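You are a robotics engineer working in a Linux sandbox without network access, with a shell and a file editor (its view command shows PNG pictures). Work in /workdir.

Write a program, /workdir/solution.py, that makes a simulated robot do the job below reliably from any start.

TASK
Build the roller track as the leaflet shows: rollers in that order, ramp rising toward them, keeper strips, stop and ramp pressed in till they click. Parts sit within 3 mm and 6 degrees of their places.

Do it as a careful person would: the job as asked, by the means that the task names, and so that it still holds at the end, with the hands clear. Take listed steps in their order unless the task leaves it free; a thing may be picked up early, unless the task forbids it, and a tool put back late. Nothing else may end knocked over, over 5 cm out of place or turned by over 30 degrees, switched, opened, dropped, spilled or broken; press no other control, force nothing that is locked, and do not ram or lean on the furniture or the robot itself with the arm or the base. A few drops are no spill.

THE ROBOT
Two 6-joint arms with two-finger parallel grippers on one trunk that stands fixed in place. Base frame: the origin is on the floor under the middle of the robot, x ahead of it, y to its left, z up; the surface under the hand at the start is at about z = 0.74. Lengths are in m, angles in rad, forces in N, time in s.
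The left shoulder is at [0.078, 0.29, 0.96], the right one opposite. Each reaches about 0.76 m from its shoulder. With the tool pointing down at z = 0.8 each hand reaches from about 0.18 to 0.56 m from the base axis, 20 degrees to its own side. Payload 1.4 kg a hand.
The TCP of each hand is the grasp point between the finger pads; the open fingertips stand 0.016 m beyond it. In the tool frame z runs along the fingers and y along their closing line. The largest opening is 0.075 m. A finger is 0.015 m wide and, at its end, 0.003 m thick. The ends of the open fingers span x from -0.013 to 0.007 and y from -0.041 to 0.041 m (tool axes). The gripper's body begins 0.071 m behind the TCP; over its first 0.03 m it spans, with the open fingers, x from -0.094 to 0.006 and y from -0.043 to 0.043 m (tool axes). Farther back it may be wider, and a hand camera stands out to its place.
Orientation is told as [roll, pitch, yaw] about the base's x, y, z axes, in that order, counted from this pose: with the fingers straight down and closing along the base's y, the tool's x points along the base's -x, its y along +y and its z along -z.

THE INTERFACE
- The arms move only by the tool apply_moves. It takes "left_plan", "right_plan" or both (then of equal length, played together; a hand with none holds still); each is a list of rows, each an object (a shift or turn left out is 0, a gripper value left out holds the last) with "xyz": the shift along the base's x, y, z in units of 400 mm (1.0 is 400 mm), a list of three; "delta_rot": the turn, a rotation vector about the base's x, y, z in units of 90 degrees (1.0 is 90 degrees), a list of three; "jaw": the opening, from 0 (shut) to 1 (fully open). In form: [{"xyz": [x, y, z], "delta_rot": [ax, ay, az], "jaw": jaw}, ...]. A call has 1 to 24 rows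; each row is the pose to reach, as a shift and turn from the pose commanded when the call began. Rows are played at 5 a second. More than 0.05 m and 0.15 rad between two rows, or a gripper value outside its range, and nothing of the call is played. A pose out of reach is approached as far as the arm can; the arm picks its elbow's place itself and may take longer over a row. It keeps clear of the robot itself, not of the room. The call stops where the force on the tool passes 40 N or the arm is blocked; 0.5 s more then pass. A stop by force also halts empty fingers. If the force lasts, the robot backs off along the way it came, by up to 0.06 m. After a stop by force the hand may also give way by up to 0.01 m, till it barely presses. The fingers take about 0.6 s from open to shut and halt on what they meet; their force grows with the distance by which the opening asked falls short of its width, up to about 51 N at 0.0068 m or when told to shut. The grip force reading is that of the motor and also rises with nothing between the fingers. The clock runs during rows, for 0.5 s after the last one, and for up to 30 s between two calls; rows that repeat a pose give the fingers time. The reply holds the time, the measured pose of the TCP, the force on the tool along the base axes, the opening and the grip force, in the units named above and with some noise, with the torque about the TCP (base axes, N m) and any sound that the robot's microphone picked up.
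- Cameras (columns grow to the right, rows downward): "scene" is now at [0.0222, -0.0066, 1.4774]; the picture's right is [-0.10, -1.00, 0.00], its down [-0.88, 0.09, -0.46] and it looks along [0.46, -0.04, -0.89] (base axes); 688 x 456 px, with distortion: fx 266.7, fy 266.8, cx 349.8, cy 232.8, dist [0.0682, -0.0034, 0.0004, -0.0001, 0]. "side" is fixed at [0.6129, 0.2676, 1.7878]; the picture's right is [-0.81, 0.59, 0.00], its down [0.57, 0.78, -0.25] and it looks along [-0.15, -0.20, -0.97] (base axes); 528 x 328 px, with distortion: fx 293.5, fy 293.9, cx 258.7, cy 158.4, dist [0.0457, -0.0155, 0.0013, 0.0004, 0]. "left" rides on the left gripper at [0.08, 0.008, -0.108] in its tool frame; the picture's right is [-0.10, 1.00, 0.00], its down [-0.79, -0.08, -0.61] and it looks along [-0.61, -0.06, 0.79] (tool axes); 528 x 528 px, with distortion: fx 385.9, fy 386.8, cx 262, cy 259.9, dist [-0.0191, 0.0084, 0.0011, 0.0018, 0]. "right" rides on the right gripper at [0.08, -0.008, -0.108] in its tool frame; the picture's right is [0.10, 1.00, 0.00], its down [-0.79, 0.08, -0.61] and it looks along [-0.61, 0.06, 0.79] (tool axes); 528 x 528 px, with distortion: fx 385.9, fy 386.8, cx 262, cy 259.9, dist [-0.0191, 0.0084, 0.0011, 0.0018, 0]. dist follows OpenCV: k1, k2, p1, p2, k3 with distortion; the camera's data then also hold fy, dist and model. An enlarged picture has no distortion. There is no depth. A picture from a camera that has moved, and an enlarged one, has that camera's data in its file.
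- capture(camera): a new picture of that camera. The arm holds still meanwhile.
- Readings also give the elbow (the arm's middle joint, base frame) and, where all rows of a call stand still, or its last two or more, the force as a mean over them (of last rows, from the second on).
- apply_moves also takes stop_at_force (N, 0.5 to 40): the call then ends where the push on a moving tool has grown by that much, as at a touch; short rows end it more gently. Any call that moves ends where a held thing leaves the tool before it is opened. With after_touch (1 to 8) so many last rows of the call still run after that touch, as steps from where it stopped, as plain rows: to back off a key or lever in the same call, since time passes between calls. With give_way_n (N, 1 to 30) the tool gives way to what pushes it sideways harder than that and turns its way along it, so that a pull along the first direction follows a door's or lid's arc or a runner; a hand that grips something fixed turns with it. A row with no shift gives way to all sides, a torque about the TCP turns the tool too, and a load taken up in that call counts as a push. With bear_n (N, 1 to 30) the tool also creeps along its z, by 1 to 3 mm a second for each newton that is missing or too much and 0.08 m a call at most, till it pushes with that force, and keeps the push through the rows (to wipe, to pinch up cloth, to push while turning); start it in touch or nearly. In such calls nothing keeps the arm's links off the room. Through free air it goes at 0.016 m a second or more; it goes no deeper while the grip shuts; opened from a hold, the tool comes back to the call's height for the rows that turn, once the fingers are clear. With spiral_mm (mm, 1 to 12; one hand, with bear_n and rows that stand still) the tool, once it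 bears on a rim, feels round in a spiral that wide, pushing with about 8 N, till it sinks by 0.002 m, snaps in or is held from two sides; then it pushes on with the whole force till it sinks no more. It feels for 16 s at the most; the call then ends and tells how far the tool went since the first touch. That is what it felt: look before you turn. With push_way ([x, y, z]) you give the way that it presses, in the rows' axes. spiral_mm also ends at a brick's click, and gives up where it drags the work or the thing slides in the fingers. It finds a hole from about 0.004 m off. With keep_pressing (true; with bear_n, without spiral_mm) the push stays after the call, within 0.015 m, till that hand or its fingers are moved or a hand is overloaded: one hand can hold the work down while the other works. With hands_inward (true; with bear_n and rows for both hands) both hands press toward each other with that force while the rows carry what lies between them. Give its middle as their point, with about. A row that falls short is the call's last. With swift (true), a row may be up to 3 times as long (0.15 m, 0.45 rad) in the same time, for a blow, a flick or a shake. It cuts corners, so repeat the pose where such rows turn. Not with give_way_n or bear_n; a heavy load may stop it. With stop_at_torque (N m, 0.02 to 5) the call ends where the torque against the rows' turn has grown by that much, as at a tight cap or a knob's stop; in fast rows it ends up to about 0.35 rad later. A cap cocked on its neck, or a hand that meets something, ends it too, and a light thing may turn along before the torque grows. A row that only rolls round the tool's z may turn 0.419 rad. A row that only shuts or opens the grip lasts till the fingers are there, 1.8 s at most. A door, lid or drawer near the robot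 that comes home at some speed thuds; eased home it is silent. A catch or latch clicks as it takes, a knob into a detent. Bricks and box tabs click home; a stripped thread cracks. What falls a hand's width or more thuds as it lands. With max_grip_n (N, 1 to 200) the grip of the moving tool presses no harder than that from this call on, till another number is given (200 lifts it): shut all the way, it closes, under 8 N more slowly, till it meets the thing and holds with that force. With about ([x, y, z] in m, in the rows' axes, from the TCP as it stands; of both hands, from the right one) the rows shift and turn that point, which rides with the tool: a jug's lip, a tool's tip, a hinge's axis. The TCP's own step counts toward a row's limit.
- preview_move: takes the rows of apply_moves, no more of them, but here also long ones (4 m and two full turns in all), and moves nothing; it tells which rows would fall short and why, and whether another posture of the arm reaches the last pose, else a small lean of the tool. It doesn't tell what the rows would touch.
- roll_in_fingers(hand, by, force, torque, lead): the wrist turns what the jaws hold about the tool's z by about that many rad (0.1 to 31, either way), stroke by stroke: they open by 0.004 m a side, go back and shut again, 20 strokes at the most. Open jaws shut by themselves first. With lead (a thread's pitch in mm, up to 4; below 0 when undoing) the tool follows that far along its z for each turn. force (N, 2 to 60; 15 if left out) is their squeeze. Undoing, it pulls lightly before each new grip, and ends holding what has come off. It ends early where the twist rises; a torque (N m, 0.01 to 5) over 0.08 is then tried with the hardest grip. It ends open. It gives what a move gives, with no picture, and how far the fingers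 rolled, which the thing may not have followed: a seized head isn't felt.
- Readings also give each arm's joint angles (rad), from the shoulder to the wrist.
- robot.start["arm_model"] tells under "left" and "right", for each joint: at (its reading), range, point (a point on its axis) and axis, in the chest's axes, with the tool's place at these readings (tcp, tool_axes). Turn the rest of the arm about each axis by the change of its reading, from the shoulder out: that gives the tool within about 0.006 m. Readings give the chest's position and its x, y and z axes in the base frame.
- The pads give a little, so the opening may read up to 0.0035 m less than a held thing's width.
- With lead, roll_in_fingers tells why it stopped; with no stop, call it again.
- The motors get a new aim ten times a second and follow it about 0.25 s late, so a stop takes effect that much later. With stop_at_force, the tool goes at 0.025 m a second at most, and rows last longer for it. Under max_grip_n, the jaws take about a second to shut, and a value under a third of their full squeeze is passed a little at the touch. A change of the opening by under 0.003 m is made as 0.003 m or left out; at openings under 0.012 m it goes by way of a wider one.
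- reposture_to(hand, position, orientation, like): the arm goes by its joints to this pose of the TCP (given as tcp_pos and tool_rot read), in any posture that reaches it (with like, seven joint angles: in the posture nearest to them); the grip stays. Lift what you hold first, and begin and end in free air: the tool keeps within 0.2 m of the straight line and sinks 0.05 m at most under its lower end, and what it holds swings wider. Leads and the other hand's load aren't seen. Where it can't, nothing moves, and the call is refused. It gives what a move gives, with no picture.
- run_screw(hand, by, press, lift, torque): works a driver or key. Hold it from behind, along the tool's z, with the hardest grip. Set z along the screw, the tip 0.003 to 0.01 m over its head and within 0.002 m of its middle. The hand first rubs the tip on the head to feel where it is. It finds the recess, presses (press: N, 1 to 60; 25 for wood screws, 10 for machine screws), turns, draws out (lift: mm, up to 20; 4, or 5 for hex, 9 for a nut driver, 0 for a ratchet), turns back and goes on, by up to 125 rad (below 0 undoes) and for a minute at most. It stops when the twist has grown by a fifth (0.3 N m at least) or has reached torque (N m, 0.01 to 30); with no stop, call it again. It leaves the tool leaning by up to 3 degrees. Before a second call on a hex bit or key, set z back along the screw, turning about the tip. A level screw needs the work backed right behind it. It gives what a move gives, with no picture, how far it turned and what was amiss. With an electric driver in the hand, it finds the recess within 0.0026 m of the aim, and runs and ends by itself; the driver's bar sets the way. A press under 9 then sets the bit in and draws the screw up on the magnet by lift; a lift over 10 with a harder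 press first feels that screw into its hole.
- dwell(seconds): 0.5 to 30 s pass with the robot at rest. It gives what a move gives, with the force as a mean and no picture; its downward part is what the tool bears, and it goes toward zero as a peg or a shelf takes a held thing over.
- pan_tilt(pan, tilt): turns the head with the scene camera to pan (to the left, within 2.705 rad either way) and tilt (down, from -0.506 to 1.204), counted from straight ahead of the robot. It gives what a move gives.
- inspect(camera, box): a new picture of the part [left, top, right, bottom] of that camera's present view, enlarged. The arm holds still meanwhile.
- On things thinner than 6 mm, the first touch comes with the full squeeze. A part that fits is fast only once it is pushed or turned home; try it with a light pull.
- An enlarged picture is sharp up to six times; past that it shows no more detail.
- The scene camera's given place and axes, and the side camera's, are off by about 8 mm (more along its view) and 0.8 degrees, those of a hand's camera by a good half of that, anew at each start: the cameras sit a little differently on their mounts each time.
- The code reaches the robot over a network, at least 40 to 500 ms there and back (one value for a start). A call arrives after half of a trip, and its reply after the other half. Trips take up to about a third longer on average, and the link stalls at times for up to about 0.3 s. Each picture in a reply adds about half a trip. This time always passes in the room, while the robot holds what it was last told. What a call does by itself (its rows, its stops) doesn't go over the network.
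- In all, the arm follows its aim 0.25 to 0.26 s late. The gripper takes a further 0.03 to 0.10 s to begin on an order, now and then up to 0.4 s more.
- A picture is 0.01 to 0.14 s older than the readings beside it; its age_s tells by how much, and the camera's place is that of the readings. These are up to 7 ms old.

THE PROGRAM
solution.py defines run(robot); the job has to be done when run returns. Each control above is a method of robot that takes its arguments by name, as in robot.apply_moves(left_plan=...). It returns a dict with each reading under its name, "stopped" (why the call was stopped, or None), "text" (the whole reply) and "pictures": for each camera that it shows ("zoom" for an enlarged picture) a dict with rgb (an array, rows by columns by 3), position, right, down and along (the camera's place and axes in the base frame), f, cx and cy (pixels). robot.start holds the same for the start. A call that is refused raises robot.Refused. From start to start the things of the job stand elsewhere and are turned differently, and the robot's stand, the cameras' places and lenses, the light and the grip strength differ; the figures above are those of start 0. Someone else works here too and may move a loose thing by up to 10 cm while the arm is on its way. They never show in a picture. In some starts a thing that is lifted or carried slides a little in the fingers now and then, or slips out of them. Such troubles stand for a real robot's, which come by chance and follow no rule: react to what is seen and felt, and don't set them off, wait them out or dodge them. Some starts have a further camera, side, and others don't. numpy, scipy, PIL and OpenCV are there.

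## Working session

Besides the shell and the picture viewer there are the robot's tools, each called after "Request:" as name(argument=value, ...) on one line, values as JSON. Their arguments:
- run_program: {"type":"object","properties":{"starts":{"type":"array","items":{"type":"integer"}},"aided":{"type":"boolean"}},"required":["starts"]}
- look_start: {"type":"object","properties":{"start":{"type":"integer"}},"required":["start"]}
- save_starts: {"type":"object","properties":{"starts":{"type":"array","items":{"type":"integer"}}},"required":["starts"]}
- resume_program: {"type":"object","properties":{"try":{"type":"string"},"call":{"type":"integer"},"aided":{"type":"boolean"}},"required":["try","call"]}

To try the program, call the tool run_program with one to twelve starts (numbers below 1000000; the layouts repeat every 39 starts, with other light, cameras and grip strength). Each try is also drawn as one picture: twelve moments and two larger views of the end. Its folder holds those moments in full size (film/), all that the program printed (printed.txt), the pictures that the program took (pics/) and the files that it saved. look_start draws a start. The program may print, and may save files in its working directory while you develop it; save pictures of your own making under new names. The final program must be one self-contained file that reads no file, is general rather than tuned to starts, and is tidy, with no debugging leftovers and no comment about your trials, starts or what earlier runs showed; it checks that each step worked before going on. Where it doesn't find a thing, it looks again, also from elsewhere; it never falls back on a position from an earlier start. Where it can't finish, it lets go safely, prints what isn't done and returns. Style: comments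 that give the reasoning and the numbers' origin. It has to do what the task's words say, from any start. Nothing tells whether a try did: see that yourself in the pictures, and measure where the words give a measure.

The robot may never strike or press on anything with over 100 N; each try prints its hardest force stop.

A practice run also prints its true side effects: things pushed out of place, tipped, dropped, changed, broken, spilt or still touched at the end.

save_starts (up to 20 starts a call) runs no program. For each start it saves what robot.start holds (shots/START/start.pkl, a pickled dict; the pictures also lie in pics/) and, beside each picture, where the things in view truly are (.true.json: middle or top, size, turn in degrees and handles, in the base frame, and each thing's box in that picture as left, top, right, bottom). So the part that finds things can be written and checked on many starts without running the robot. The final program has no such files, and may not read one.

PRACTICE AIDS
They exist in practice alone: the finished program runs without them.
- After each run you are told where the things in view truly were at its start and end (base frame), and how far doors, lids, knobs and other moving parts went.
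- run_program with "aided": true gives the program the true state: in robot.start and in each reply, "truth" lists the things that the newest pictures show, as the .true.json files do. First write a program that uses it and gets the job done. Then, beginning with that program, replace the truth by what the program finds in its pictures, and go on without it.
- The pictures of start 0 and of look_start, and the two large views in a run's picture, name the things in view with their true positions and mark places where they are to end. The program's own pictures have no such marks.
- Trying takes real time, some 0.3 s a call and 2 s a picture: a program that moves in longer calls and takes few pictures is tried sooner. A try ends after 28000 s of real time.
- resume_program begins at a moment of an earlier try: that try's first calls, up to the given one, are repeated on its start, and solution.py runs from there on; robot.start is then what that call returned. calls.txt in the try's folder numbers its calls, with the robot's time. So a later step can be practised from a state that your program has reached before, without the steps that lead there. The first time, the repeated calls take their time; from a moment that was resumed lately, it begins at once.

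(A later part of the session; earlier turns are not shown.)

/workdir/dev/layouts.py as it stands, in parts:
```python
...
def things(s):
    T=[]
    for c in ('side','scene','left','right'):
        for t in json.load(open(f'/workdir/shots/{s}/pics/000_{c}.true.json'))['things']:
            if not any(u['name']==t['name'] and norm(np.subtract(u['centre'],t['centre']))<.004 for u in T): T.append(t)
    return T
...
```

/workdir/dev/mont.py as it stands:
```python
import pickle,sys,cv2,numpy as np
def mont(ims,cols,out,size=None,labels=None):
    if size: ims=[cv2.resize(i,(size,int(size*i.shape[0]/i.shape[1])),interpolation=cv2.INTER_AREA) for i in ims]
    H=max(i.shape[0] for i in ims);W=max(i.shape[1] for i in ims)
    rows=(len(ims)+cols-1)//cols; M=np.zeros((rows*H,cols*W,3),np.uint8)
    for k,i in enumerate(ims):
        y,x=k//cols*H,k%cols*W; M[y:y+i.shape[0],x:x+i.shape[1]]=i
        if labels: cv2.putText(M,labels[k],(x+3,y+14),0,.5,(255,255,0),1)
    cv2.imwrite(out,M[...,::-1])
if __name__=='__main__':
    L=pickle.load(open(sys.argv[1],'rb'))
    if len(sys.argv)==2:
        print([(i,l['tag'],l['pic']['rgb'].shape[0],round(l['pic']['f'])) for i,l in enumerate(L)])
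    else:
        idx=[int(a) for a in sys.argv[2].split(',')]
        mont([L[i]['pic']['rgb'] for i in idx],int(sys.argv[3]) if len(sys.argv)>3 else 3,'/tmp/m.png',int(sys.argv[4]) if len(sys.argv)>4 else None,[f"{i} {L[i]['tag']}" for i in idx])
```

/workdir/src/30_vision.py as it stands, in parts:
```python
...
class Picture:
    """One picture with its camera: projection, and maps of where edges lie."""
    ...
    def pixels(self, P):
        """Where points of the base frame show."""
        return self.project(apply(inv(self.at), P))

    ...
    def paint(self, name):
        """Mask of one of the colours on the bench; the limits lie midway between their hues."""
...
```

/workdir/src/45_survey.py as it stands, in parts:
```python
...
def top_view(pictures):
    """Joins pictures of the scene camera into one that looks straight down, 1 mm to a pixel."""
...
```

```bash
cd /workdir && cat src/45_survey.py dev/lib.py dev/t_survey.py dev/base0.py
```

```text
# ---------------------------------------------------------------- the view from above

VIEW_X, VIEW_Y = (0.10, 0.92), (-0.78, 0.78)  # the bench, as far as it matters to the arms
COARSE = 4  # mm to a pixel in the first search for things


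def top_view(pictures):
    """Joins pictures of the scene camera into one that looks straight down, 1 mm to a pixel."""
    eye = pictures[0].told[:3, 3]
    axes = np.array([[0.0, -1, 0], [-1, 0, 0], [0, 0, -1]])
    f, cx, cy = (eye[2] - TABLE) / MM, (VIEW_Y[1] - eye[1]) / MM, (VIEW_X[1] - eye[0]) / MM
    size = (round(np.ptp(VIEW_Y) / MM), round(np.ptp(VIEW_X) / MM))
    total, weights = 0, 1e-9
    for pic in pictures:
        K = np.array([[pic.f[0], 0, pic.c[0]], [0, pic.f[1], pic.c[1]], [0, 0, 1]])
        H = K @ pic.told[:3, :3].T @ axes @ np.linalg.inv([[f, 0, cx], [0, f, cy], [0, 0, 1]])
        x, y = [np.minimum(np.arange(n), np.arange(n)[::-1]).clip(0, 25) / 25 for n in pic.size]
        rgb, weight = pic.rgb, np.outer(y, x).astype(np.float32)
        if pic.dist is not None:  # the whole view only fills in where no enlarged one lies
            rgb, weight = cv2.undistort(rgb, K, pic.dist), weight * 1e-3
        rgb, weight = [cv2.warpPerspective(a, H, size, flags=cv2.WARP_INVERSE_MAP | how)
                       for a, how in ((rgb, cv2.INTER_CUBIC), (weight, cv2.INTER_LINEAR))]
        total, weights = total + rgb * weight[..., None], weights + weight[..., None]
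    return Picture({"rgb": (total / weights + 0.5).astype(np.uint8), "f": f, "cx": cx, "cy": cy, "position": eye,
                    "right": axes[0], "down": axes[1], "along": axes[2]}, "scene")


def disc(width):
    return cv2.getStructuringElement(cv2.MORPH_ELLIPSE, (width, width))


def bench_area(view):
    """Mask of the open mat, and the outline of what stands at its far side (the two cards)."""
    mat = cv2.morphologyEx(view.paint("mat").astype(np.uint8), cv2.MORPH_OPEN, disc(9))
    outer = max(cv2.findContours(mat, cv2.RETR_EXTERNAL, cv2.CHAIN_APPROX_SIMPLE)[0], key=cv2.contourArea)
    area = cv2.fillConvexPoly(np.zeros_like(mat), cv2.convexHull(outer), 1)
    paper = cv2.morphologyEx(view.paint("white").astype(np.uint8) & area, cv2.MORPH_OPEN, disc(7))
    cards = []
    for c in cv2.findContours(paper, cv2.RETR_EXTERNAL, cv2.CHAIN_APPROX_SIMPLE)[0]:
        x, y, w, h = cv2.boundingRect(c)
        if y < 10 and w > 100:  # they reach out of the view at the top
            cards.append(cv2.convexHull(c)[:, 0])
            cv2.fillConvexPoly(area, cards[-1], 0)
    return cv2.erode(area, disc(7)), cards


def best_boxes(weight, length, width, count, step):
    """Middles (pixels) and headings of the boxes of that size (mm) with the highest mean weight."""
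    small = cv2.resize(weight.astype(np.float32), None, fx=1 / COARSE, fy=1 / COARSE, interpolation=cv2.INTER_AREA)
    r = int(np.hypot(length, width) / 2 / COARSE) + 1
    down, right = np.mgrid[-r:r + 1, -r:r + 1] * COARSE
    yaws = np.arange(0, np.pi, step)
    scores = []
    for a in yaws:
        along, across = down * np.cos(a) + right * np.sin(a), right * np.cos(a) - down * np.sin(a)
        kernel = np.prod([np.clip((n / 2 - np.abs(d)) / COARSE + 0.5, 0, 1)
                          for n, d in ((length, along), (width, across))], axis=0)
        scores.append(cv2.filter2D(small, -1, (kernel / kernel.sum()).astype(np.float32), borderType=cv2.BORDER_CONSTANT))
    best, which = np.max(scores, axis=0), np.argmax(scores, axis=0)
    found = []
    for _ in range(count):
        row, col = np.unravel_index(best.argmax(), best.shape)
        if best[row, col] > 0.15:
            found.append(((np.array([col, row]) + 0.5) * COARSE - 0.5, yaws[which[row, col]], best[row, col]))
        cv2.circle(best, (int(col), int(row)), int(0.8 * min(length, 60) / COARSE), 0, -1)
    return found


def cover(view, things, grow):
    mask = np.zeros(view.rgb.shape[:2], np.uint8)
    for t in things:
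        silhouette(view, t.shape, t.T, mask)
    return cv2.dilate(mask, disc(2 * grow + 1)) > 0


def find_fixture(view, kind, weight, depth_known):
    """A big flat thing (channel, rack or holder) where the weight is highest, with its fit."""
    length, width, height = np.ptp(kind.shape.hull, axis=0)
    fits = []
    for u, yaw, _ in best_boxes(weight, length / MM, width / MM, 2, 2.5 * DEG if kind is TRACK else 5 * DEG):
        p = view.ground(u, TABLE + height / 3)[0]
        for a in (yaw, yaw + np.pi)[:2 if kind is TRACK else 1]:
            T = pose(rot_z(a), [p[0], p[1], TABLE])
            spread = np.diag([0.008, 0.006, 0, 0, 0, 0.03])
            if not depth_known:  # the camera's place is off by some 10 mm along its view, and by 0.8 degrees
                spread[:3, 2] = T[:3, :3].T @ unit(p - view.at[:3, 3]) * 0.012
                spread[3, 3] = spread[4, 4] = 0.8 * DEG
            fit = fit_shape(view, kind.shape, inv(view.at) @ T, spread)
            merit = fit.share
            if kind is TRACK:  # the yellow label lies at the stop's end
                label = np.round(view.project(apply(fit.T, box(-195, -85, 2, 13, 3, 3) * MM))).astype(np.int32)
                patch = cv2.fillConvexPoly(np.zeros(weight.shape, np.uint8), cv2.convexHull(label), 1) > 0
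                merit += 0.3 * view.paint("yellow")[patch].sum() / max(patch.sum(), 1)
            fits.append((merit, fit))
    fit = max(fits, key=lambda f: f[0], default=(0, None))[1]
    return fit if fit and fit.share > 0.3 else None


def level_camera(view, fits):
    """The camera's height and lean that put all these fitted things flat on the mat."""
    at = view.at
    for _ in range(2):
        H, g = np.diag(np.array([0.012, 0.8 * DEG, 0.8 * DEG]) ** -2), np.zeros(3)
        about = shift(*at[:3, 3])
        for fit in fits:
            T = at @ fit.T
            flat = pose(rot_z(heading(T[:3, 0])), [T[0, 3], T[1, 3], TABLE])
            # Floor of the error: a model that is 0.3 % too big looks 2 mm too near.
            doubt = np.linalg.inv(fit.info + np.eye(6))[2:5, 2:5] + np.diag([0.001, 0.1 * DEG, 0.1 * DEG]) ** 2
            J = adjoint(inv(flat) @ about)[2:5, 2:5]
            H += J.T @ np.linalg.solve(doubt, J)
            g -= J.T @ np.linalg.solve(doubt, log_pose(inv(flat) @ T)[2:5])
        at = about @ motion(np.r_[0, 0, np.linalg.solve(H, g), 0]) @ inv(about) @ at
    return at


def find_fixtures(view, area):
    """Channel, racks and holders; sets the view's camera right on the way."""
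    def share(*names):
        return np.any([view.paint(n) for n in names], axis=0) & (area > 0)

    mat, orange = view.paint("mat"), share("orange")
    weights = {TRACK: share("white") + 0.6 * share("yellow") + 0.3 * share("black") - 0.5 * mat,
               ROLLER_RACK: share("black", "red", "blue") + 0.8 * share("white") + 0.3 * orange - 1.0 * mat,
               STRIP_HOLDER: share("black") + 0.5 * orange - 1.0 * mat}
    found = []
    for kind in (TRACK, ROLLER_RACK, ROLLER_RACK, STRIP_HOLDER, STRIP_HOLDER):
        taken = cover(view, [Thing(k, view.at @ f.T) for k, f in found], 5)
        fit = find_fixture(view, kind, np.where(taken, -1, weights[kind]), False)
        if fit:
            found.append((kind, fit))
    view.at = level_camera(view, [fit for _, fit in found])
    things = []
    for kind, fit in found:
        T = view.at @ fit.T
        p = view.ground(view.project(fit.T[:3, 3]), TABLE)[0]
        T = inv(view.at) @ pose(rot_z(heading(T[:3, 0])), p)
        fit = fit_shape(view, kind.shape, T, np.diag([0.0015, 0.0015, 0, 0, 0, 0.005]))
        things.append(Thing(kind, view.at @ fit.T, fit.share))
    return things


def judge(pic, kind, fit, hiders):
    """How well a fit explains the picture, from 0 to 1: by its edges and by its colour."""
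    return fit.share * painted(pic, kind, fit.T, hiders)[0] ** 2 - 0.002 * fit.strain


def stances(view, kind, u, yaw, mask, keep):
    """The ways to lie, round the pixel u, whose silhouettes best match the mask."""
    r = int(np.ptp(kind.shape.hull, axis=0).max() / MM * 0.75) + 12
    origin = np.round(u).astype(int) - r
    patch = cv2.getRectSubPix(mask.astype(np.float32), (2 * r + 1, 2 * r + 1), tuple((origin + r).astype(float)))
    patch = cv2.resize(patch, None, fx=0.5, fy=0.5, interpolation=cv2.INTER_AREA)
    yaws = yaw + np.array([0, np.pi]) if kind is KEEPER else np.arange(0, np.pi * (1 if kind.round else 2), 10 * DEG)
    ranked = []
    for rest in kind.rests:
        high = apply(rest, kind.middle)[2]
        for a in yaws:
            T = pose(rot_z(a), view.ground(u, TABLE + high)[0] - high * UP) @ rest
            outline_px = (view.pixels(apply(T, kind.shape.hull)) - origin) / 2 - 5
            shape = np.zeros(np.array(patch.shape) - 10, np.uint8)
            cv2.fillConvexPoly(shape, cv2.convexHull(np.round(outline_px * 8).astype(np.int32)), 1, shift=3)
            rim = cv2.dilate(shape, disc(5)) - shape
            match = cv2.matchTemplate(patch, (shape - 0.5 * rim).astype(np.float32), cv2.TM_CCORR)
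            _, top, _, (col, row) = cv2.minMaxLoc(match)
            # Pixels of the colour that are explained count for, those claimed without it against.
            ranked.append((2 * top - shape.sum(), moved(T, np.array([5 - row, 5 - col, 0]) * 2 * MM)))
    ranked.sort(key=lambda s: -s[0])
    best = []
    for _, T in ranked:
        if len(best) < keep and all(apart(T, other)[1] > 25 * DEG for other in best):
            best.append(T)
    return best


def find_part(view, kind, mask, known):
    """The best match for a part among the pixels of the mask, or None."""
    length, width = {KEEPER: (200, 30), CARTON_STOP: (55, 45)}.get(kind, (38, 38))
    best = None
    for u, yaw, weight in best_boxes(mask, length, width, 3, 3 * DEG if kind is KEEPER else 30 * DEG):
        if best and (best.score > 0.5 or weight < 0.4):
            break
        near = [t for t in known if t.shape.gap(apply(inv(t.T), view.ground(u, TABLE + 0.02)))[0] < length * MM]
        hiders = hiders_in(view, near, -1 * MM)
        for T in stances(view, kind, u, yaw, mask, 2 if kind.round else 8):
            # Next to other things it may lie on them: raised, and tipped.
            loose = 1.0 if near else 0.15
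            T = moved(T, 0.002 * loose * unit(view.at[:3, 3] - T[:3, 3]))
            spread = play(kind, T, 0.003, [7 * DEG * loose, 7 * DEG * loose, 4 * DEG])
            if kind is KEEPER:
                along = rot_z(heading(T[:3, 0]))
                spread = play(kind, T, 0.004, [6 * DEG * loose, 1.5 * DEG * loose, 2 * DEG], along)
            spread[:, 2] = np.r_[T[:3, :3].T @ unit(view.at[:3, 3] - T[:3, 3]) * 0.004 * loose, 0, 0, 0]
            fit = fit_shape(view, kind.shape, inv(view.at) @ T, spread, hiders, keep=2)
            score = judge(view, kind, fit, hiders)
            if best is None or score > best.score:
                best = Thing(kind, view.at @ fit.T, score)
    return best if best and best.score > 0.25 else None


def find_parts(view, area, kinds, known):
    """Looks for one part of each of the kinds listed, outside of the known things."""
    found = []
    for kind in kinds:
        things = known + found
        alike = [t for t in things if kind.paints[0] in t.kind.paints or t.kind is TRACK and kind is CARTON_STOP]
        if kind is ENTRY_RAMP:  # shadows and the channel's grooves are dark too
            alike = things
        mask = view.paint(kind.paints[0]) & (area > 0) & ~cover(view, alike, 1)
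        if kind is CARTON_STOP:  # its pad belongs to it
            mask = cv2.morphologyEx(mask.astype(np.uint8), cv2.MORPH_CLOSE, disc(23)) > 0
        part = find_part(view, kind, mask, things)
        if part:
            found.append(part)
    return found
import glob,pickle,sys,json
sys.path.insert(0,'/workdir/dev')
for _f in sorted(glob.glob('/workdir/src/*.py')): exec(compile(open(_f).read(),_f,'exec'))
from mont import mont
np.set_printoptions(precision=4,suppress=True,linewidth=170)
def overlay(pic,items,hiders=(),scale=1,gam=1.,step=5):
    im=cv2.resize((255*(pic.rgb/255.)**gam).astype(np.uint8),None,fx=scale,fy=scale,interpolation=cv2.INTER_CUBIC)
    for k,(sh,T) in enumerate(items):
        P,D,w=outline(pic,sh,T,hiders,step/scale)
        for u in pic.project(apply(T,P)):
            u=(u+.5)*scale-.5; cv2.circle(im,(int(round(u[0]*8)),int(round(u[1]*8))),5,[(255,0,255),(0,255,0),(0,255,255)][k%3],-1,cv2.LINE_AA,3)
    return im
def loadpic(f):
    p=json.load(open(f+'.json')); p['rgb']=cv2.imread(f+'.png')[...,::-1].copy(); return p
exec(open('/workdir/dev/layouts.py').read().split("if __name__")[0])
ALL=[KEEPER]*4+[ROLLERS['blue']]+[ROLLERS['red']]*2+[ROLLERS['white']]*5+[CARTON_STOP,ENTRY_RAMP]
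NM={'track channel':'channel','plain roller':'white roller','brake roller':'red roller','entry roller':'blue roller','keeper strip':'keeper strip','carton stop':'stop','entry ramp':'ramp'}
ims=[]
for s in [int(a) for a in sys.argv[1:]]:
    L=pickle.load(open(f'runs/009_start{s}/log.pkl','rb')); t0=time.time()
    view=top_view([Picture(l['pic'],'scene') for l in L[:7]]); area,cards=bench_area(view); t1=time.time()
    fx=find_fixtures(view,area); t2=time.time(); parts=find_parts(view,area,ALL,fx); t3=time.time()
    print('== start',s,'t %.1f %.1f %.1f'%(t1-t0,t2-t1,t3-t2),'cards',len(cards),'fix',[(t.kind.name,round(t.score,2)) for t in fx],'parts',len(parts))
    tr=[t for t in things(s) if t['name'] in NM]; pairs=[]
    for t in [fx[0]]+parts:
        c=[u for u in tr if NM[u['name']]==t.kind.name]
        if c:
            u=min(c,key=lambda u:norm(t.middle-u['centre']))
            if norm(t.middle-u['centre'])<.05: pairs.append((t,u)); continue
        print('   unmatched',t.kind.name,t.middle,round(t.score,2))
    A=np.array([t.middle for t,u in pairs]);B=np.array([u['centre'] for t,u in pairs]); a=(A-A.mean(0))[:,:2]@[1,1j]; b=(B-B.mean(0))[:,:2]@[1,1j]; ang=np.angle((b*a.conj()).sum())
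    E=(A-A.mean(0))@rot_z(ang).T-(B-B.mean(0)); E[:,2]=A[:,2]-B[:,2]
    for (t,u),e in zip(pairs,E):
        tilt=np.degrees(np.arccos(t.T[2,2])); 
        if not t.kind.round or norm(e)>.002 or t.score<.4: print('   %-13s sc %.2f err'%(t.kind.name,t.score),np.round(e*1e3,1),'tilt %.0f/%d'%(tilt,u['tilt']),'xaxis',np.round(t.T[:3,0],2),'yaw %.0f/%d'%(np.degrees(heading(t.T[:3,1])+ang)-90 if t.kind is not KEEPER else np.degrees(heading(t.T[:3,0])+ang),u['yaw']))
    im=overlay(view,[(t.shape,inv(view.at)@t.T) for t in fx+parts],gam=.7,step=4); im[area==0]//=2; ims.append(im[:,150:1450])
mont(ims,2 if len(ims)>2 else 1,'/tmp/m.png',800 if len(ims)>2 else None)
import numpy as np, cv2, pickle
from scipy.spatial.transform import Rotation as Ro
np.set_printoptions(precision=4,suppress=True,linewidth=170)
DOWN=np.diag([-1.,1,-1])
def rv(v): return cv2.Rodrigues(np.asarray(v,float))[0]
def logR(R): return Ro.from_matrix(R).as_rotvec()
def TT(R=None,p=(0,0,0)):
    T=np.eye(4); 
    if R is not None: T[:3,:3]=R
    T[:3,3]=p; return T
def inv(T): return TT(T[:3,:3].T,-T[:3,:3].T@T[:3,3])
def Rx(a): return rv([a,0,0])
def Ry(a): return rv([0,a,0])
def Rz(a): return rv([0,0,a])
def rpy2R(r): return Rz(r[2])@Ry(r[1])@Rx(r[0])@DOWN
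def R2rpy(R): return Ro.from_matrix(R@DOWN.T).as_euler('xyz')
SG={'left':1,'right':-1}
LO=np.array([-2.58309,-1.53589,0.03491,-1.53589,0.03491,-2.05949]); HI=np.array([3.01942,2.05949,3.05433,1.53589,3.10669,2.05949])
def joints(h):
    s=SG[h]
    P=np.array([[.06,.3*s,.96],[.08,.3*s,.96],[.08,.3*s,1.224],[.02,.3*s,1.469],[.02,.3*s,1.543],[.02,.3*s,1.543]])
    A=np.array([[0,0,-s],[0,1,0],[0,1,0],[0,1,0],[-s,0,0],[0,1,0.]])
    T0=TT(np.array([[1,0,0],[0,0,-s],[0,s,0.]]),[.064,.1337*s,1.543])
    return P,A,T0
def fk(h,q,frames=False):
    P,A,T0=joints(h); T=np.eye(4); F=[]
    for p,a,t in zip(P,A,q):
        R=rv(a*t); T=T@TT(R,p-R@p); F.append((T[:3,:3]@p+T[:3,3],T[:3,:3]@a,T))
    return (T@T0,F) if frames else T@T0
def ik(h,T):
    s=SG[h]; R=T[:3,:3]; W=T[:3,3]-.1663*R[:,2]-.044*R[:,0]-[.06,.3*s,.96]
    az=np.arctan2(W[1],W[0]); Rl=Rz(-az)@R; z=Rl[:,2]
    q5=np.arccos(np.clip(-s*z[1],-1,1)); ph=np.arctan2(z[0],z[2])%(2*np.pi)
    r=np.hypot(W[0],W[1])-.02-.074*np.sin(ph); zz=W[2]-.074*np.cos(ph)
    L1,L2=.264,np.hypot(.06,.245); d=np.hypot(r,zz); c=(d*d-L1*L1-L2*L2)/(2*L1*L2)
    e=np.arccos(np.clip(c,-1,1)); q3=e+np.arctan2(.06,.245)
    q2=np.arctan2(r,zz)-np.arctan2(L2*np.sin(e),L1+L2*np.cos(e)); q4=ph-q2-q3
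    q=np.array([-s*az,q2,q3,q4,q5,0.])
    D=fk(h,q)[:3,:3].T@R; q[5]=-s*np.arctan2(D[1,0],D[0,0])
    return q,L1+L2-d
def reach(h,T,m=0.03):
    q,sl=ik(h,T); return sl>0.004 and np.all(q>LO+m) and np.all(q<HI-m)
def q6(r,h): 
    q=r[h+'_joint angles']; return np.array([q[0],q[1],*q[3:]])
def tool(r,h): return TT(rpy2R(r[h+'_tool_rot']),r[h+'_tcp_pos'])
def campose(p): return TT(np.array([p['right'],p['down'],p['along']]).T,p['position'])
def camtool(h):
    s=SG[h]; M=np.array([[-.1*s,.995,0],[-.785,-.079*s,-.614],[-.611,-.061*s,.789]]).T
    return TT(Ro.from_matrix(M).as_matrix(),[.08,.008*s,-.108])
class Bot:
    def __init__(s,robot):
        s.rb=robot; s.r=robot.start; s.cmd={h:tool(s.r,h) for h in SG}; s.log=[]
    def go(s,h,T,jaw=None,step=.04,astep=.13,extra=0,**k):
        C=s.cmd[h]; d=T[:3,3]-C[:3,3]; w=logR(T[:3,:3]@C[:3,:3].T)
        n=int(max(1,np.ceil(np.linalg.norm(d)/step),np.ceil(np.linalg.norm(w)/astep)))
        if n+extra>24:
            s.go(h,TT(rv(w/2)@C[:3,:3],C[:3,3]+d/2),jaw,step,astep,0,**k); return s.go(h,T,jaw,step,astep,extra,**k)
        rows=[{'xyz':list(d*min(1,(i+1)/n)/.4),'delta_rot':list(w*min(1,(i+1)/n)/(np.pi/2))} for i in range(n+extra)]
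        if jaw is not None:
            for r in rows: r['jaw']=jaw
        s.r=s.rb.apply_moves(**{h+'_plan':rows},**k); s.cmd[h]=T.copy()
        if s.r['stopped']: print('STOPPED',s.r['stopped'])
        return s.r
    def zoom(s,cam,box,tag=''):
        r=s.rb.inspect(camera=cam,box=[int(b) for b in box]); p=r['pictures']['zoom']
        s.log.append(dict(tag=tag,cam=cam,pic=p,r={k:v for k,v in s.r.items() if k not in('pictures','text','arm_model')})); return p
    def cap(s,cam,tag=''):
        r=s.rb.capture(camera=cam); p=r['pictures'][cam]
        s.log.append(dict(tag=tag,cam=cam,pic=p,r={k:v for k,v in s.r.items() if k not in('pictures','text','arm_model')})); return p
    def save(s): pickle.dump(s.log,open('log.pkl','wb'))
def view_pose(h,pt,R,dist,px=(264,200)):
    C=camtool(h); ray=np.array([(px[0]-262)/386,(px[1]-260)/386,1]); ray/=np.linalg.norm(ray)
    return TT(R,np.array(pt)-R@(C[:3,3]+C[:3,:3]@ray*dist))
def jgo(s,h,T,jaw=None):
    C=s.cmd[h]; q0=ik(h,C)[0]; q1=ik(h,T)[0]
    n=int(max(1,np.ceil(np.linalg.norm(T[:3,3]-C[:3,3])/.04)))
    while True:
        W=[C]+[TT(fk(h,q0+(q1-q0)*(i+1)/n)[:3,:3],C[:3,3]+(T[:3,3]-C[:3,3])*(i+1)/n) for i in range(n)]
        if max(np.linalg.norm(logR(b[:3,:3]@a[:3,:3].T)) for a,b in zip(W,W[1:]))<.14: break
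        n+=1
    W=W[1:]
    while W:
        C=s.cmd[h]; k=[]
        while W and len(k)<18: k.append(W.pop(0))
        rows=[{'xyz':list((X[:3,3]-C[:3,3])/.4),'delta_rot':list(logR(X[:3,:3]@C[:3,:3].T)/(np.pi/2))} for X in k]
        if jaw is not None:
            for r in rows: r['jaw']=jaw
        s.r=s.rb.apply_moves(**{h+'_plan':rows}); s.cmd[h]=k[-1]
        if s.r['stopped']: print('STOPPED',s.r['stopped'])
Bot.jgo=jgo
def RR(yaw,out=0,lean=0): return Rz(np.radians(yaw))@Ry(-np.radians(out))@Rx(np.radians(lean))@DOWN
```

```bash
cd /workdir && cat dev/errmodel.py dev/layouts.py dev/mont.py && cat dev/e5.py && python3 dev/t_survey.py 3 7 11 21
```

```text
exec(open('dev/lib.py').read())
out=pickle.load(open('dev/cal.pkl','rb'))
def q6(r,h): q=r[h+'_joint angles']; return np.array([q[0],q[1],*q[3:]])
MT={'left':pose(rot([-0.4963,-0.5476,1.6021]),[.08,.0077,-.107]),'right':pose(rot([-0.5335,-0.4839,1.4159]),[.08,-.0079,-.1075])}
def torques(h,q):
    T,P,A=chain(h,q)
    ms=[(1.2,(P[1]+P[2])/2,2),(1.0,(P[2]+P[3])/2,3),(.4,(P[3]+P[4])/2,4),(.35,P[4],5),(.8,apply(T,[-.03,0,-.09]),6)]
    return np.array([sum(np.cross(p-P[i],[0,0,-9.81*m])@A[i] for m,p,k in ms if k>i) for i in range(6)])
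def feats(h,q,lag):
    T,P,A=chain(h,q); J=np.vstack([np.cross(A,T[:3,3]-P).T,A.T]); tq=torques(h,q); R=T[:3,:3]
    B=np.block([[R,0*R],[0*R,R]]); W=np.vstack([-skew(T[:3,3]-[.06,.3*SIDE[h],.96]),np.eye(3)])
    F={'off':J*.05,'mount':B@adjoint(MT[h])*([.004]*3+[.007]*3),'comp':J*tq*.01,'back':J*np.tanh(lag/.003)*.003,'gs':J*np.tanh(tq/.05)*.01,'gain':J*q*.03,
       'sin':np.c_[J*np.sin(q),J*np.cos(q)]*.03,'sin2':np.c_[J*np.sin(2*q),J*np.cos(2*q)]*.03,'sin3':np.c_[J*np.sin(3*q),J*np.cos(3*q)]*.03,'base':np.c_[np.eye(6)[:,:3]*.005,W*.02],'rotb':np.eye(6)[:,3:]*.05,'rott':B[:,3:]*.05,'trt':B[:,:3]*.005,'trb':np.eye(6)[:,:3]*.005,
       'rotq':np.hstack([np.eye(6)[:,3:]*x*.03 for x in q]),'rottq':np.hstack([B[:,3:]*x*.03 for x in q])}
    for i in range(6): F['gs%d'%i]=(J*np.tanh(tq/.05)*.02)[:,i:i+1]
    return F
data={}
for s in out:
   for h in HANDS:
    D=[o for o in out[s] if o[0]==h]; Q=np.array([joint_angles(h,o[6]@inv(MT[h]))[0] for o in D])
    lag=np.array([joint_angles(h,o[8])[0] for o in D])-Q; lag-=np.median(lag,0)
    Y=[];Fs=[];Cs=[]
    for q,l,d in zip(Q,lag,D):
        T=chain(h,q)[0]; Tm=d[7]@inv(d[2])@inv(MT[h]); Y.append(np.r_[Tm[:3,3]-T[:3,3],log_rot(Tm[:3,:3]@T[:3,:3].T)]); Fs.append(feats(h,q,l)); Ad=adjoint(shift(*-T[:3,3])@d[7]); Cs.append(Ad@np.linalg.inv(d[3])@Ad.T)
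    data[s,h]=(np.array(Y),Fs,Q,np.array(Cs),[d[4] for d in D])

def test(keys,show=False):
    R=[]
    for k,(Y,Fs,Q,C,sh) in data.items():
        A=np.array([np.hstack([F[k] for k in keys]) for F in Fs]); Wm=np.linalg.inv(np.linalg.cholesky(C+np.diag([.0003**2]*3+[.001**2]*3)))
        Aw=Wm@A; Yw=(Wm@Y[...,None])[...,0]; w=np.ones(len(Y)); I=np.eye(A.shape[2])
        for it in range(8):
            H=np.einsum('n,nij,nik->njk',w,Aw,Aw); g=np.einsum('n,nij,ni->nj',w,Aw,Yw); x=np.linalg.solve(H.sum(0)+I,g.sum(0)); w=1/(1+((Yw-Aw@x)**2).sum(1)/30)
        r=np.array([Y[i]-A[i]@np.linalg.solve(H.sum(0)-H[i]+I,g.sum(0)-g[i]) for i in range(16)]); R+=list(r)
        if show:
            o=0
            print(k,'bad',[(i,round(w[i],2),round(sh[i],2)) for i in range(len(w)) if w[i]<.4])
            for kk in keys:
                n=Fs[0][kk].shape[1]; print('    ',kk,np.round(x[o:o+n],2)); o+=n
    R=np.array(R); print('%-40s'%'+'.join(keys),np.round(np.median(abs(R[:,:3]),0)*1.48e3,2),np.round(np.median(abs(R[:,3:]),0)*1.48/DEG,2))
if __name__=='__main__':
  b=['off','mount','back']
  test(b)
  for k in 'comp gs gain base trb'.split(): test(b+[k])
  b+=['base']
  for k in 'comp gs gain sin sin2 rotq rottq'.split(): test(b+[k])
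  test(b+['comp'],True)
  print(np.sqrt(np.median(np.diagonal(data[0,'left'][3],axis1=1,axis2=2),0))*([1e3]*3+[1/DEG]*3))
exec(open('/workdir/dev/lib.py').read())
def things(s):
    T=[]
    for c in ('side','scene','left','right'):
        for t in json.load(open(f'/workdir/shots/{s}/pics/000_{c}.true.json'))['things']:
            if not any(u['name']==t['name'] and norm(np.subtract(u['centre'],t['centre']))<.004 for u in T): T.append(t)
    return T
if __name__=='__main__':
  ims=[];K=300
  for s in range(39):
    im=np.full((190,312,3),255,np.uint8); px=lambda x,y:(int(156-(y+.05)*K),int(190-(x-.17)*K))
    T=things(s); R=[t['centre'] for t in T if 'roller' in t['name']]; x0=min(r[0] for r in R)-.305; y0=(max(r[1] for r in R)+min(r[1] for r in R))/2
    for k in(1,-1):
        for r,c in((.534,(150,220,150)),(.69,(220,220,150))): cv2.circle(im,px(.06,.3*k),int(r*K),c,1)
        cv2.rectangle(im,px(x0+.472,y0+k*.135-.085),px(x0+.558,y0+k*.135+.085),(200,200,200),-1)
    for t in T:
        c=np.array(t['centre']); a=t['yaw']*DEG; n=t['name']; sx,sy,sz=t['size']; col=(0,0,0)
        if 'strip' in n: col=(255,120,0) if t['tilt']>20 else (255,0,0); sy=.038 if t['tilt']>20 else .013
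        if 'stop' in n: col=(200,200,0); sx=.07
        if 'ramp' in n: sx=.041
        if 'channel' in n: col=(0,0,255)
        if 'roller' in n: col=(120,120,120)
        P=[px(*(c[:2]+rot_z(a)[:2,:2]@[i*sx/2,j*sy/2])) for i,j in((1,1),(1,-1),(-1,-1),(-1,1))]; cv2.polylines(im,[np.array(P)],True,col,1,cv2.LINE_AA)
        if 'strip' in n and t['tilt']>20: cv2.putText(im,'%d/%d'%(t['tilt'],round(c[2]*1e3-740)),px(c[0],c[1]+.05),0,.3,(0,0,0),1)
        if 'channel' in n: cv2.circle(im,px(*(c[:2]+rot_z(a)[:2,:2]@[-.225,0])),3,(200,200,0),-1)
    cv2.putText(im,str(s),(2,14),0,.5,(0,0,0),1); cv2.rectangle(im,(0,0),(311,189),(0,0,0)); ims.append(im)
  mont(ims,5,'/tmp/m.png')
import pickle,sys,cv2,numpy as np
def mont(ims,cols,out,size=None,labels=None):
    if size: ims=[cv2.resize(i,(size,int(size*i.shape[0]/i.shape[1])),interpolation=cv2.INTER_AREA) for i in ims]
    H=max(i.shape[0] for i in ims);W=max(i.shape[1] for i in ims)
    rows=(len(ims)+cols-1)//cols; M=np.zeros((rows*H,cols*W,3),np.uint8)
    for k,i in enumerate(ims):
        y,x=k//cols*H,k%cols*W; M[y:y+i.shape[0],x:x+i.shape[1]]=i
        if labels: cv2.putText(M,labels[k],(x+3,y+14),0,.5,(255,255,0),1)
    cv2.imwrite(out,M[...,::-1])
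if __name__=='__main__':
    L=pickle.load(open(sys.argv[1],'rb'))
    if len(sys.argv)==2:
        print([(i,l['tag'],l['pic']['rgb'].shape[0],round(l['pic']['f'])) for i,l in enumerate(L)])
    else:
        idx=[int(a) for a in sys.argv[2].split(',')]
        mont([L[i]['pic']['rgb'] for i in idx],int(sys.argv[3]) if len(sys.argv)>3 else 3,'/tmp/m.png',int(sys.argv[4]) if len(sys.argv)>4 else None,[f"{i} {L[i]['tag']}" for i in idx])
def qrows(b,h,Q,**k):
    C=b.cmd[h]; W=[fk(h,q) for q in Q]
    rows=[{'xyz':list((X[:3,3]-C[:3,3])/.4),'delta_rot':list(logR(X[:3,:3]@C[:3,:3].T)/(np.pi/2))} for X in W]
    b.r=b.rb.apply_moves(**{h+'_plan':rows},**k); b.cmd[h]=W[-1]
    return ik(h,tool(b.r,h))[0]
def run(robot):
    b=Bot(robot)
    for h in SG: b.jgo(h,TT(RR(SG[h]*45),[.2,.52*SG[h],1.0]))
    b.r=robot.pan_tilt(pan=0,tilt=1.0)
    p=b.cap('scene','full'); C=inv(campose(p))
    def px(P): c=(C@np.r_[P,1])[:3]; return p['f']*c[:2]/c[2]+[p['cx'],p['cy']]
    def zoom(P,w,tag):
        u=px(P); w=w*p['f']/2; hh=w*456/688; u=np.clip(u,[w+1,hh+1],[687-w,455-hh]); b.zoom('scene',[u[0]-w,u[1]-hh,u[0]+w,u[1]+hh],tag)
    for x in(.32,.62):
        for y in(.28,-.05,-.38): zoom([x,y,.74],.62,'tile')
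    zoom([.78,-.27,.87],.55,'card')
    b.save()
    rng=np.random.default_rng(1); lag=np.array([.005,.012,.010,.007,.007,.007]); out=[]
    h='right' if robot.start['left_tcp_pos'][0]*1e4%2<1 else 'left'
    T=TT(RR(0,15),[.44,.1*SG[h],.86]); b.jgo(h,T); q0=ik(h,T)[0]; sg=np.array([1,1,-1,1,1,1])
    S={'d1':[3*(-.88)**i for i in range(22)]+[0,0],
       'd2':[a*s for a,s in zip(np.repeat(np.linspace(2.2,.4,11),2),np.tile([1,1,-1,-1],6))]+[0,0],
       'd3':[a*s for a,s in zip(np.linspace(2.2,.5,22),np.tile([1,-1],11))]+[0,0],
       'a1':[-5,-5,-5,-3.3,-1.6,0,0], 'a2':[-5,-5,-5,-4,-3,-2,-1.2,-.6,-.2,0,0],'a3':[-3,-3,-3,0,0],'a4':[-5,-5,-5,-4.5,-4,-3.5,-3,-2.5,-2,-1.5,-1,-.5,0,0]}
    for k,s in S.items():
        for i in range(5):
            q=q0+rng.normal(size=6)*.008
            r=qrows(b,h,[q+a*lag*sg for a in s]); out.append((k,q,r))
    pickle.dump((h,out),open('ctl.pkl','wb'))
== start 3 t 0.3 2.1 2.6 cards 2 fix [('channel', np.float64(0.64)), ('rack', np.float64(0.69)), ('rack', np.float64(0.65)), ('holder', np.float64(0.81)), ('holder', np.float64(0.56))] parts 14
   channel       sc 0.64 err [-0. -1.  0.] tilt 0/0 xaxis [-0.11 -0.99  0.  ] yaw -96/-95
   keeper strip  sc 0.73 err [-0.5  2.1  7.3] tilt 82/82 xaxis [-0.28  0.96  0.02] yaw 107/106
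   keeper strip  sc 0.89 err [ 3.7 -1.  -0.4] tilt 84/82 xaxis [ 0.25 -0.97  0.02] yaw -75/-74
   keeper strip  sc 0.92 err [-0.7 -0.9  2.9] tilt 1/0 xaxis [0.01 1.   0.  ] yaw 90/-90
   keeper strip  sc 0.59 err [-3.6 -0.1 -0.3] tilt 95/82 xaxis [0.99 0.1  0.03] yaw 6/-174
   blue roller   sc 0.77 err [ 3.9  6.6 -3.8] tilt 3/11 xaxis [1.   0.03 0.  ] yaw 2/0
   red roller    sc 0.75 err [ 4.6 -5.5 -6. ] tilt 2/11 xaxis [-1.    0.04  0.  ] yaw -182/0
   red roller    sc 0.91 err [-0.6 -2.9 -1.9] tilt 2/11 xaxis [ 1.   -0.02  0.  ] yaw -1/0
   white roller  sc 0.59 err [-1.6 -2.6 -1.9] tilt 3/11 xaxis [-1.    0.03  0.  ] yaw -181/0
   white roller  sc 0.56 err [-1.8  1.5  3.9] tilt 3/11 xaxis [-1. -0. -0.] yaw -180/0
   white roller  sc 0.49 err [1.2 3.4 4.1] tilt 3/11 xaxis [ 1.    0.03 -0.  ] yaw 2/0
   white roller  sc 0.48 err [-2.6 -1.3  2.5] tilt 2/11 xaxis [-1.    0.03  0.  ] yaw -181/0
   white roller  sc 0.40 err [-1.5  1.   6.5] tilt 2/11 xaxis [-1. -0. -0.] yaw -179/0
   stop          sc 0.93 err [-0.9  0.3 -0.5] tilt 94/92 xaxis [ 0.06  0.03 -1.  ] yaw -147/-147
   ramp          sc 0.84 err [0.4 0.6 4.7] tilt 85/90 xaxis [ 0.05 -0.07  1.  ] yaw -34/-35
== start 7 t 0.2 1.9 2.5 cards 2 fix [('channel', np.float64(0.56)), ('rack', np.float64(0.66)), ('rack', np.float64(0.69)), ('holder', np.float64(0.74)), ('holder', np.float64(0.76))] parts 10
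   channel       sc 0.56 err [2.  0.6 0. ] tilt 0/0 xaxis [-0.01 -1.    0.  ] yaw -91/-91
   keeper strip  sc 0.73 err [1.8 1.3 5. ] tilt 83/82 xaxis [-0.2  -0.98 -0.02] yaw -102/-103
   keeper strip  sc 0.68 err [-0.9 -0.8  7.2] tilt 83/82 xaxis [ 0.23  0.97 -0.01] yaw 76/77
   keeper strip  sc 0.69 err [-0.1  1.8  5.3] tilt 1/0 xaxis [ 0.02 -1.   -0.02] yaw -89/-90
   keeper strip  sc 0.73 err [-1.5  0.2  6.7] tilt 1/0 xaxis [ 0.01 -1.    0.  ] yaw -90/-90
   blue roller   sc 0.52 err [-1.4  3.   5. ] tilt 2/11 xaxis [ 1.    0.03 -0.  ] yaw 1/0
   red roller    sc 0.63 err [ 4.9 -4.2 -1. ] tilt 1/11 xaxis [ 1.   -0.02  0.  ] yaw -1/0
   red roller    sc 0.64 err [-1.1 -1.6  4.4] tilt 2/11 xaxis [ 1.   -0.01  0.  ] yaw -1/0
   white roller  sc 0.29 err [-4.1  0.3  8.7] tilt 2/11 xaxis [ 1.   -0.01  0.  ] yaw -1/0
   stop          sc 0.85 err [ 1.1 -3.   1.6] tilt 90/92 xaxis [-0.01  0.03 -1.  ] yaw 30/29
   ramp          sc 0.89 err [-0.7  2.4  0.7] tilt 88/90 xaxis [0.03 0.03 1.  ] yaw 57/57
== start 11 t 0.2 2.0 2.3 cards 0 fix [('rack', np.float64(0.71)), ('rack', np.float64(0.66)), ('holder', np.float64(0.65)), ('holder', np.float64(0.67))] parts 9
   unmatched rack [0.411  0.2965 0.753 ] 0.71
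   keeper strip  sc 0.85 err [-1.8  0.4 10.1] tilt 83/82 xaxis [-0.36  0.93 -0.01] yaw 110/111
   keeper strip  sc 0.73 err [-2.9  1.8 15. ] tilt 172/90 xaxis [ 0.08  1.   -0.01] yaw 84/-95
   keeper strip  sc 0.72 err [ 2.5 -3.9  1.8] tilt 89/90 xaxis [-0.07  1.   -0.01] yaw 93/94
   keeper strip  sc 0.92 err [-1.   1.3  6.7] tilt 1/0 xaxis [ 0.02 -1.   -0.  ] yaw -90/-90
   blue roller   sc 0.81 err [0.9 3.4 4.1] tilt 2/11 xaxis [-1.   -0.02 -0.  ] yaw -180/0
   red roller    sc 0.84 err [ 2.6 -4.8  0.3] tilt 3/11 xaxis [ 1.   -0.02  0.  ] yaw -2/0
   red roller    sc 0.89 err [-0.5 -2.8  1.6] tilt 3/11 xaxis [ 1.   -0.01  0.  ] yaw -1/0
   stop          sc 0.80 err [-0.1  0.8  0.3] tilt 90/92 xaxis [ 0.03  0.01 -1.  ] yaw -62/-62
   ramp          sc 0.83 err [0.2 3.8 0.4] tilt 91/90 xaxis [-0.    0.03  1.  ] yaw -73/-74
== start 21 t 0.2 2.0 2.4 cards 3 fix [('channel', np.float64(0.63)), ('rack', np.float64(0.69)), ('rack', np.float64(0.66)), ('holder', np.float64(0.76)), ('holder', np.float64(0.61))] parts 14
   channel       sc 0.63 err [0.8 1.2 0. ] tilt 0/0 xaxis [-0.01 -1.   -0.  ] yaw -91/-91
   keeper strip  sc 0.57 err [-4.8 -0.2 11.2] tilt 79/90 xaxis [-0.42  0.91 -0.  ] yaw 115/115
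   keeper strip  sc 0.86 err [-0.5  0.7  4.9] tilt 84/82 xaxis [-0.   -1.   -0.01] yaw -90/90
   keeper strip  sc 0.84 err [-1.8  0.3  9. ] tilt 82/82 xaxis [-0.09  1.    0.  ] yaw 95/95
   keeper strip  sc 0.87 err [-0.4 -0.6 -2.6] tilt 85/82 xaxis [-0.06 -1.    0.03] yaw -94/-93
   blue roller   sc 0.88 err [0.3 2.4 0.8] tilt 2/11 xaxis [1.   0.01 0.  ] yaw 1/0
   red roller    sc 0.78 err [ 5.6 -7.2 -3.7] tilt 3/11 xaxis [-1.    0.05  0.  ] yaw -183/0
   red roller    sc 0.88 err [ 1.2 -4.5 -1.7] tilt 3/11 xaxis [ 1.   -0.03  0.  ] yaw -1/0
   white roller  sc 0.75 err [-0.6  2.4  0.8] tilt 3/11 xaxis [1.   0.01 0.  ] yaw 1/0
   white roller  sc 0.48 err [-1.6 -1.   5.4] tilt 3/11 xaxis [-1.    0.03  0.  ] yaw -182/0
   white roller  sc 0.66 err [-1.7 -1.1  2.4] tilt 3/11 xaxis [ 1.   -0.01  0.  ] yaw -1/0
   white roller  sc 0.46 err [0.7 3.  2.1] tilt 3/11 xaxis [-1.    0.02 -0.  ] yaw -181/0
   white roller  sc 0.46 err [-1.1  1.   5.5] tilt 1/11 xaxis [-1.   -0.01 -0.  ] yaw -179/0
   stop          sc 0.92 err [-0.7  1.   0.5] tilt 89/92 xaxis [ 0.01 -0.01 -1.  ] yaw -25/-25
   ramp          sc 0.84 err [ 4.7  2.7 -0.1] tilt 88/90 xaxis [-0.04  0.05  1.  ] yaw 82/84
```

View /workdir/start0/pics/000_scene.png

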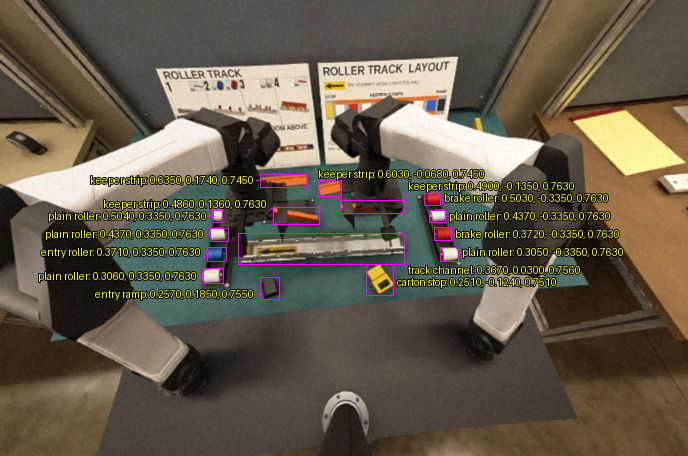

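View /tmp/m.png

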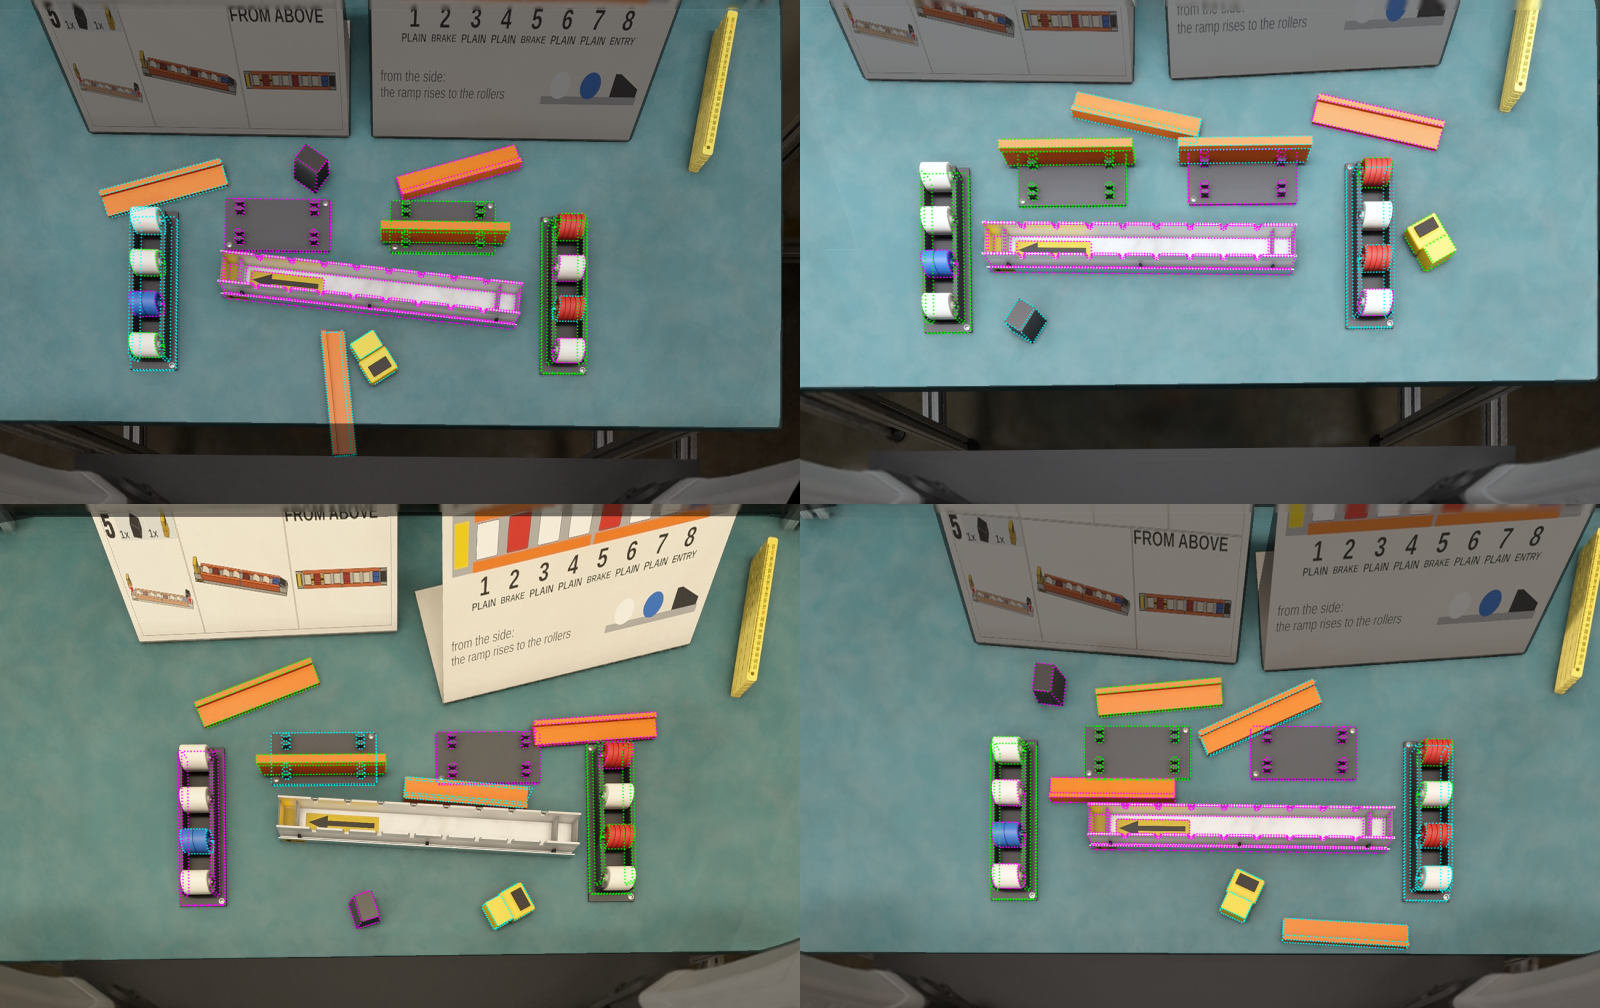

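```bash
cd /workdir && cat > /tmp/t.py <<'E'
exec(open('/workdir/dev/layouts.py').read().split("if __name__")[0])
for s in (1,3,7,11,21,28,29,32,36,37):
    L=pickle.load(open(f'runs/009_start{s}/log.pkl','rb'))
    view=top_view([Picture(l['pic'],'scene') for l in L[:7]])
    m=view.paint('mat'); mat=np.median(view.rgb[m],0)
    out=[]
    for t in things(s):
        if t['name'] in('plain roller',):
            u=np.round(view.pixels(np.array(t['centre'])+[0,0,.012])).astype(int); out.append(np.median(view.rgb[u[1]-6:u[1]+6,u[0]-6:u[0]+6].reshape(-1,3),0))
    w=np.median(out,0)
    hsv=lambda c:np.round(cv2.cvtColor(np.float32([[c]])/255,cv2.COLOR_RGB2HSV)[0,0],2)
    print(s,'mat',mat,hsv(mat),round(m.mean(),2),'white',w,hsv(w),'tile mats',[int(np.median(l['pic']['rgb'][Picture(l['pic'],'s').paint('mat')][:,1])) for l in L[:7]])
E
python3 /tmp/t.py
```

```text
1 mat [64. 96. 90.] [168.75   0.33   0.38] 0.48 white [223. 212. 191.] [39.37  0.14  0.87] tile mats [96, 99, 97, 95, 94, 92, 95]
3 mat [63. 94. 96.] [183.64   0.34   0.38] 0.46 white [217. 210. 198.] [37.89  0.09  0.85] tile mats [95, 99, 96, 96, 92, 92, 92]
7 mat [ 96. 144. 153.] [189.47   0.37   0.6 ] 0.48 white [248. 254. 254.] [180.     0.02   1.  ] tile mats [145, 149, 149, 147, 142, 142, 143]
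11 mat [ 72. 101.  88.] [153.1    0.29   0.4 ] 0.49 white [177.5 161.  129. ] [39.59  0.27  0.7 ] tile mats [103, 106, 102, 100, 101, 102, 100]
21 mat [ 72. 105. 103.] [176.36   0.31   0.41] 0.48 white [251. 243. 230.] [37.14  0.08  0.98] tile mats [106, 112, 103, 105, 104, 103, 103]
28 mat [ 79. 117. 124.] [189.33   0.36   0.49] 0.47 white [249.  246.5 242. ] [38.57  0.03  0.98] tile mats [119, 122, 112, 119, 116, 119, 117]
29 mat [ 83. 112. 105.] [165.52   0.26   0.44] 0.43 white [248. 237. 219.] [37.24  0.12  0.97] tile mats [113, 116, 114, 114, 113, 108, 109]
32 mat [ 75. 115. 108.] [169.5    0.35   0.45] 0.46 white [251. 254. 235.] [69.47  0.07  1.  ] tile mats [115, 121, 114, 114, 113, 108, 111]
36 mat [55. 89. 93.] [186.32   0.41   0.36] 0.45 white [202. 205. 201.] [105.     0.02   0.8 ] tile mats [88, 94, 92, 89, 89, 86, 87]
37 mat [ 70. 103. 107.] [186.49   0.35   0.42] 0.46 white [235. 232. 226.] [40.    0.04  0.92] tile mats [104, 106, 102, 104, 104, 107, 103]
```

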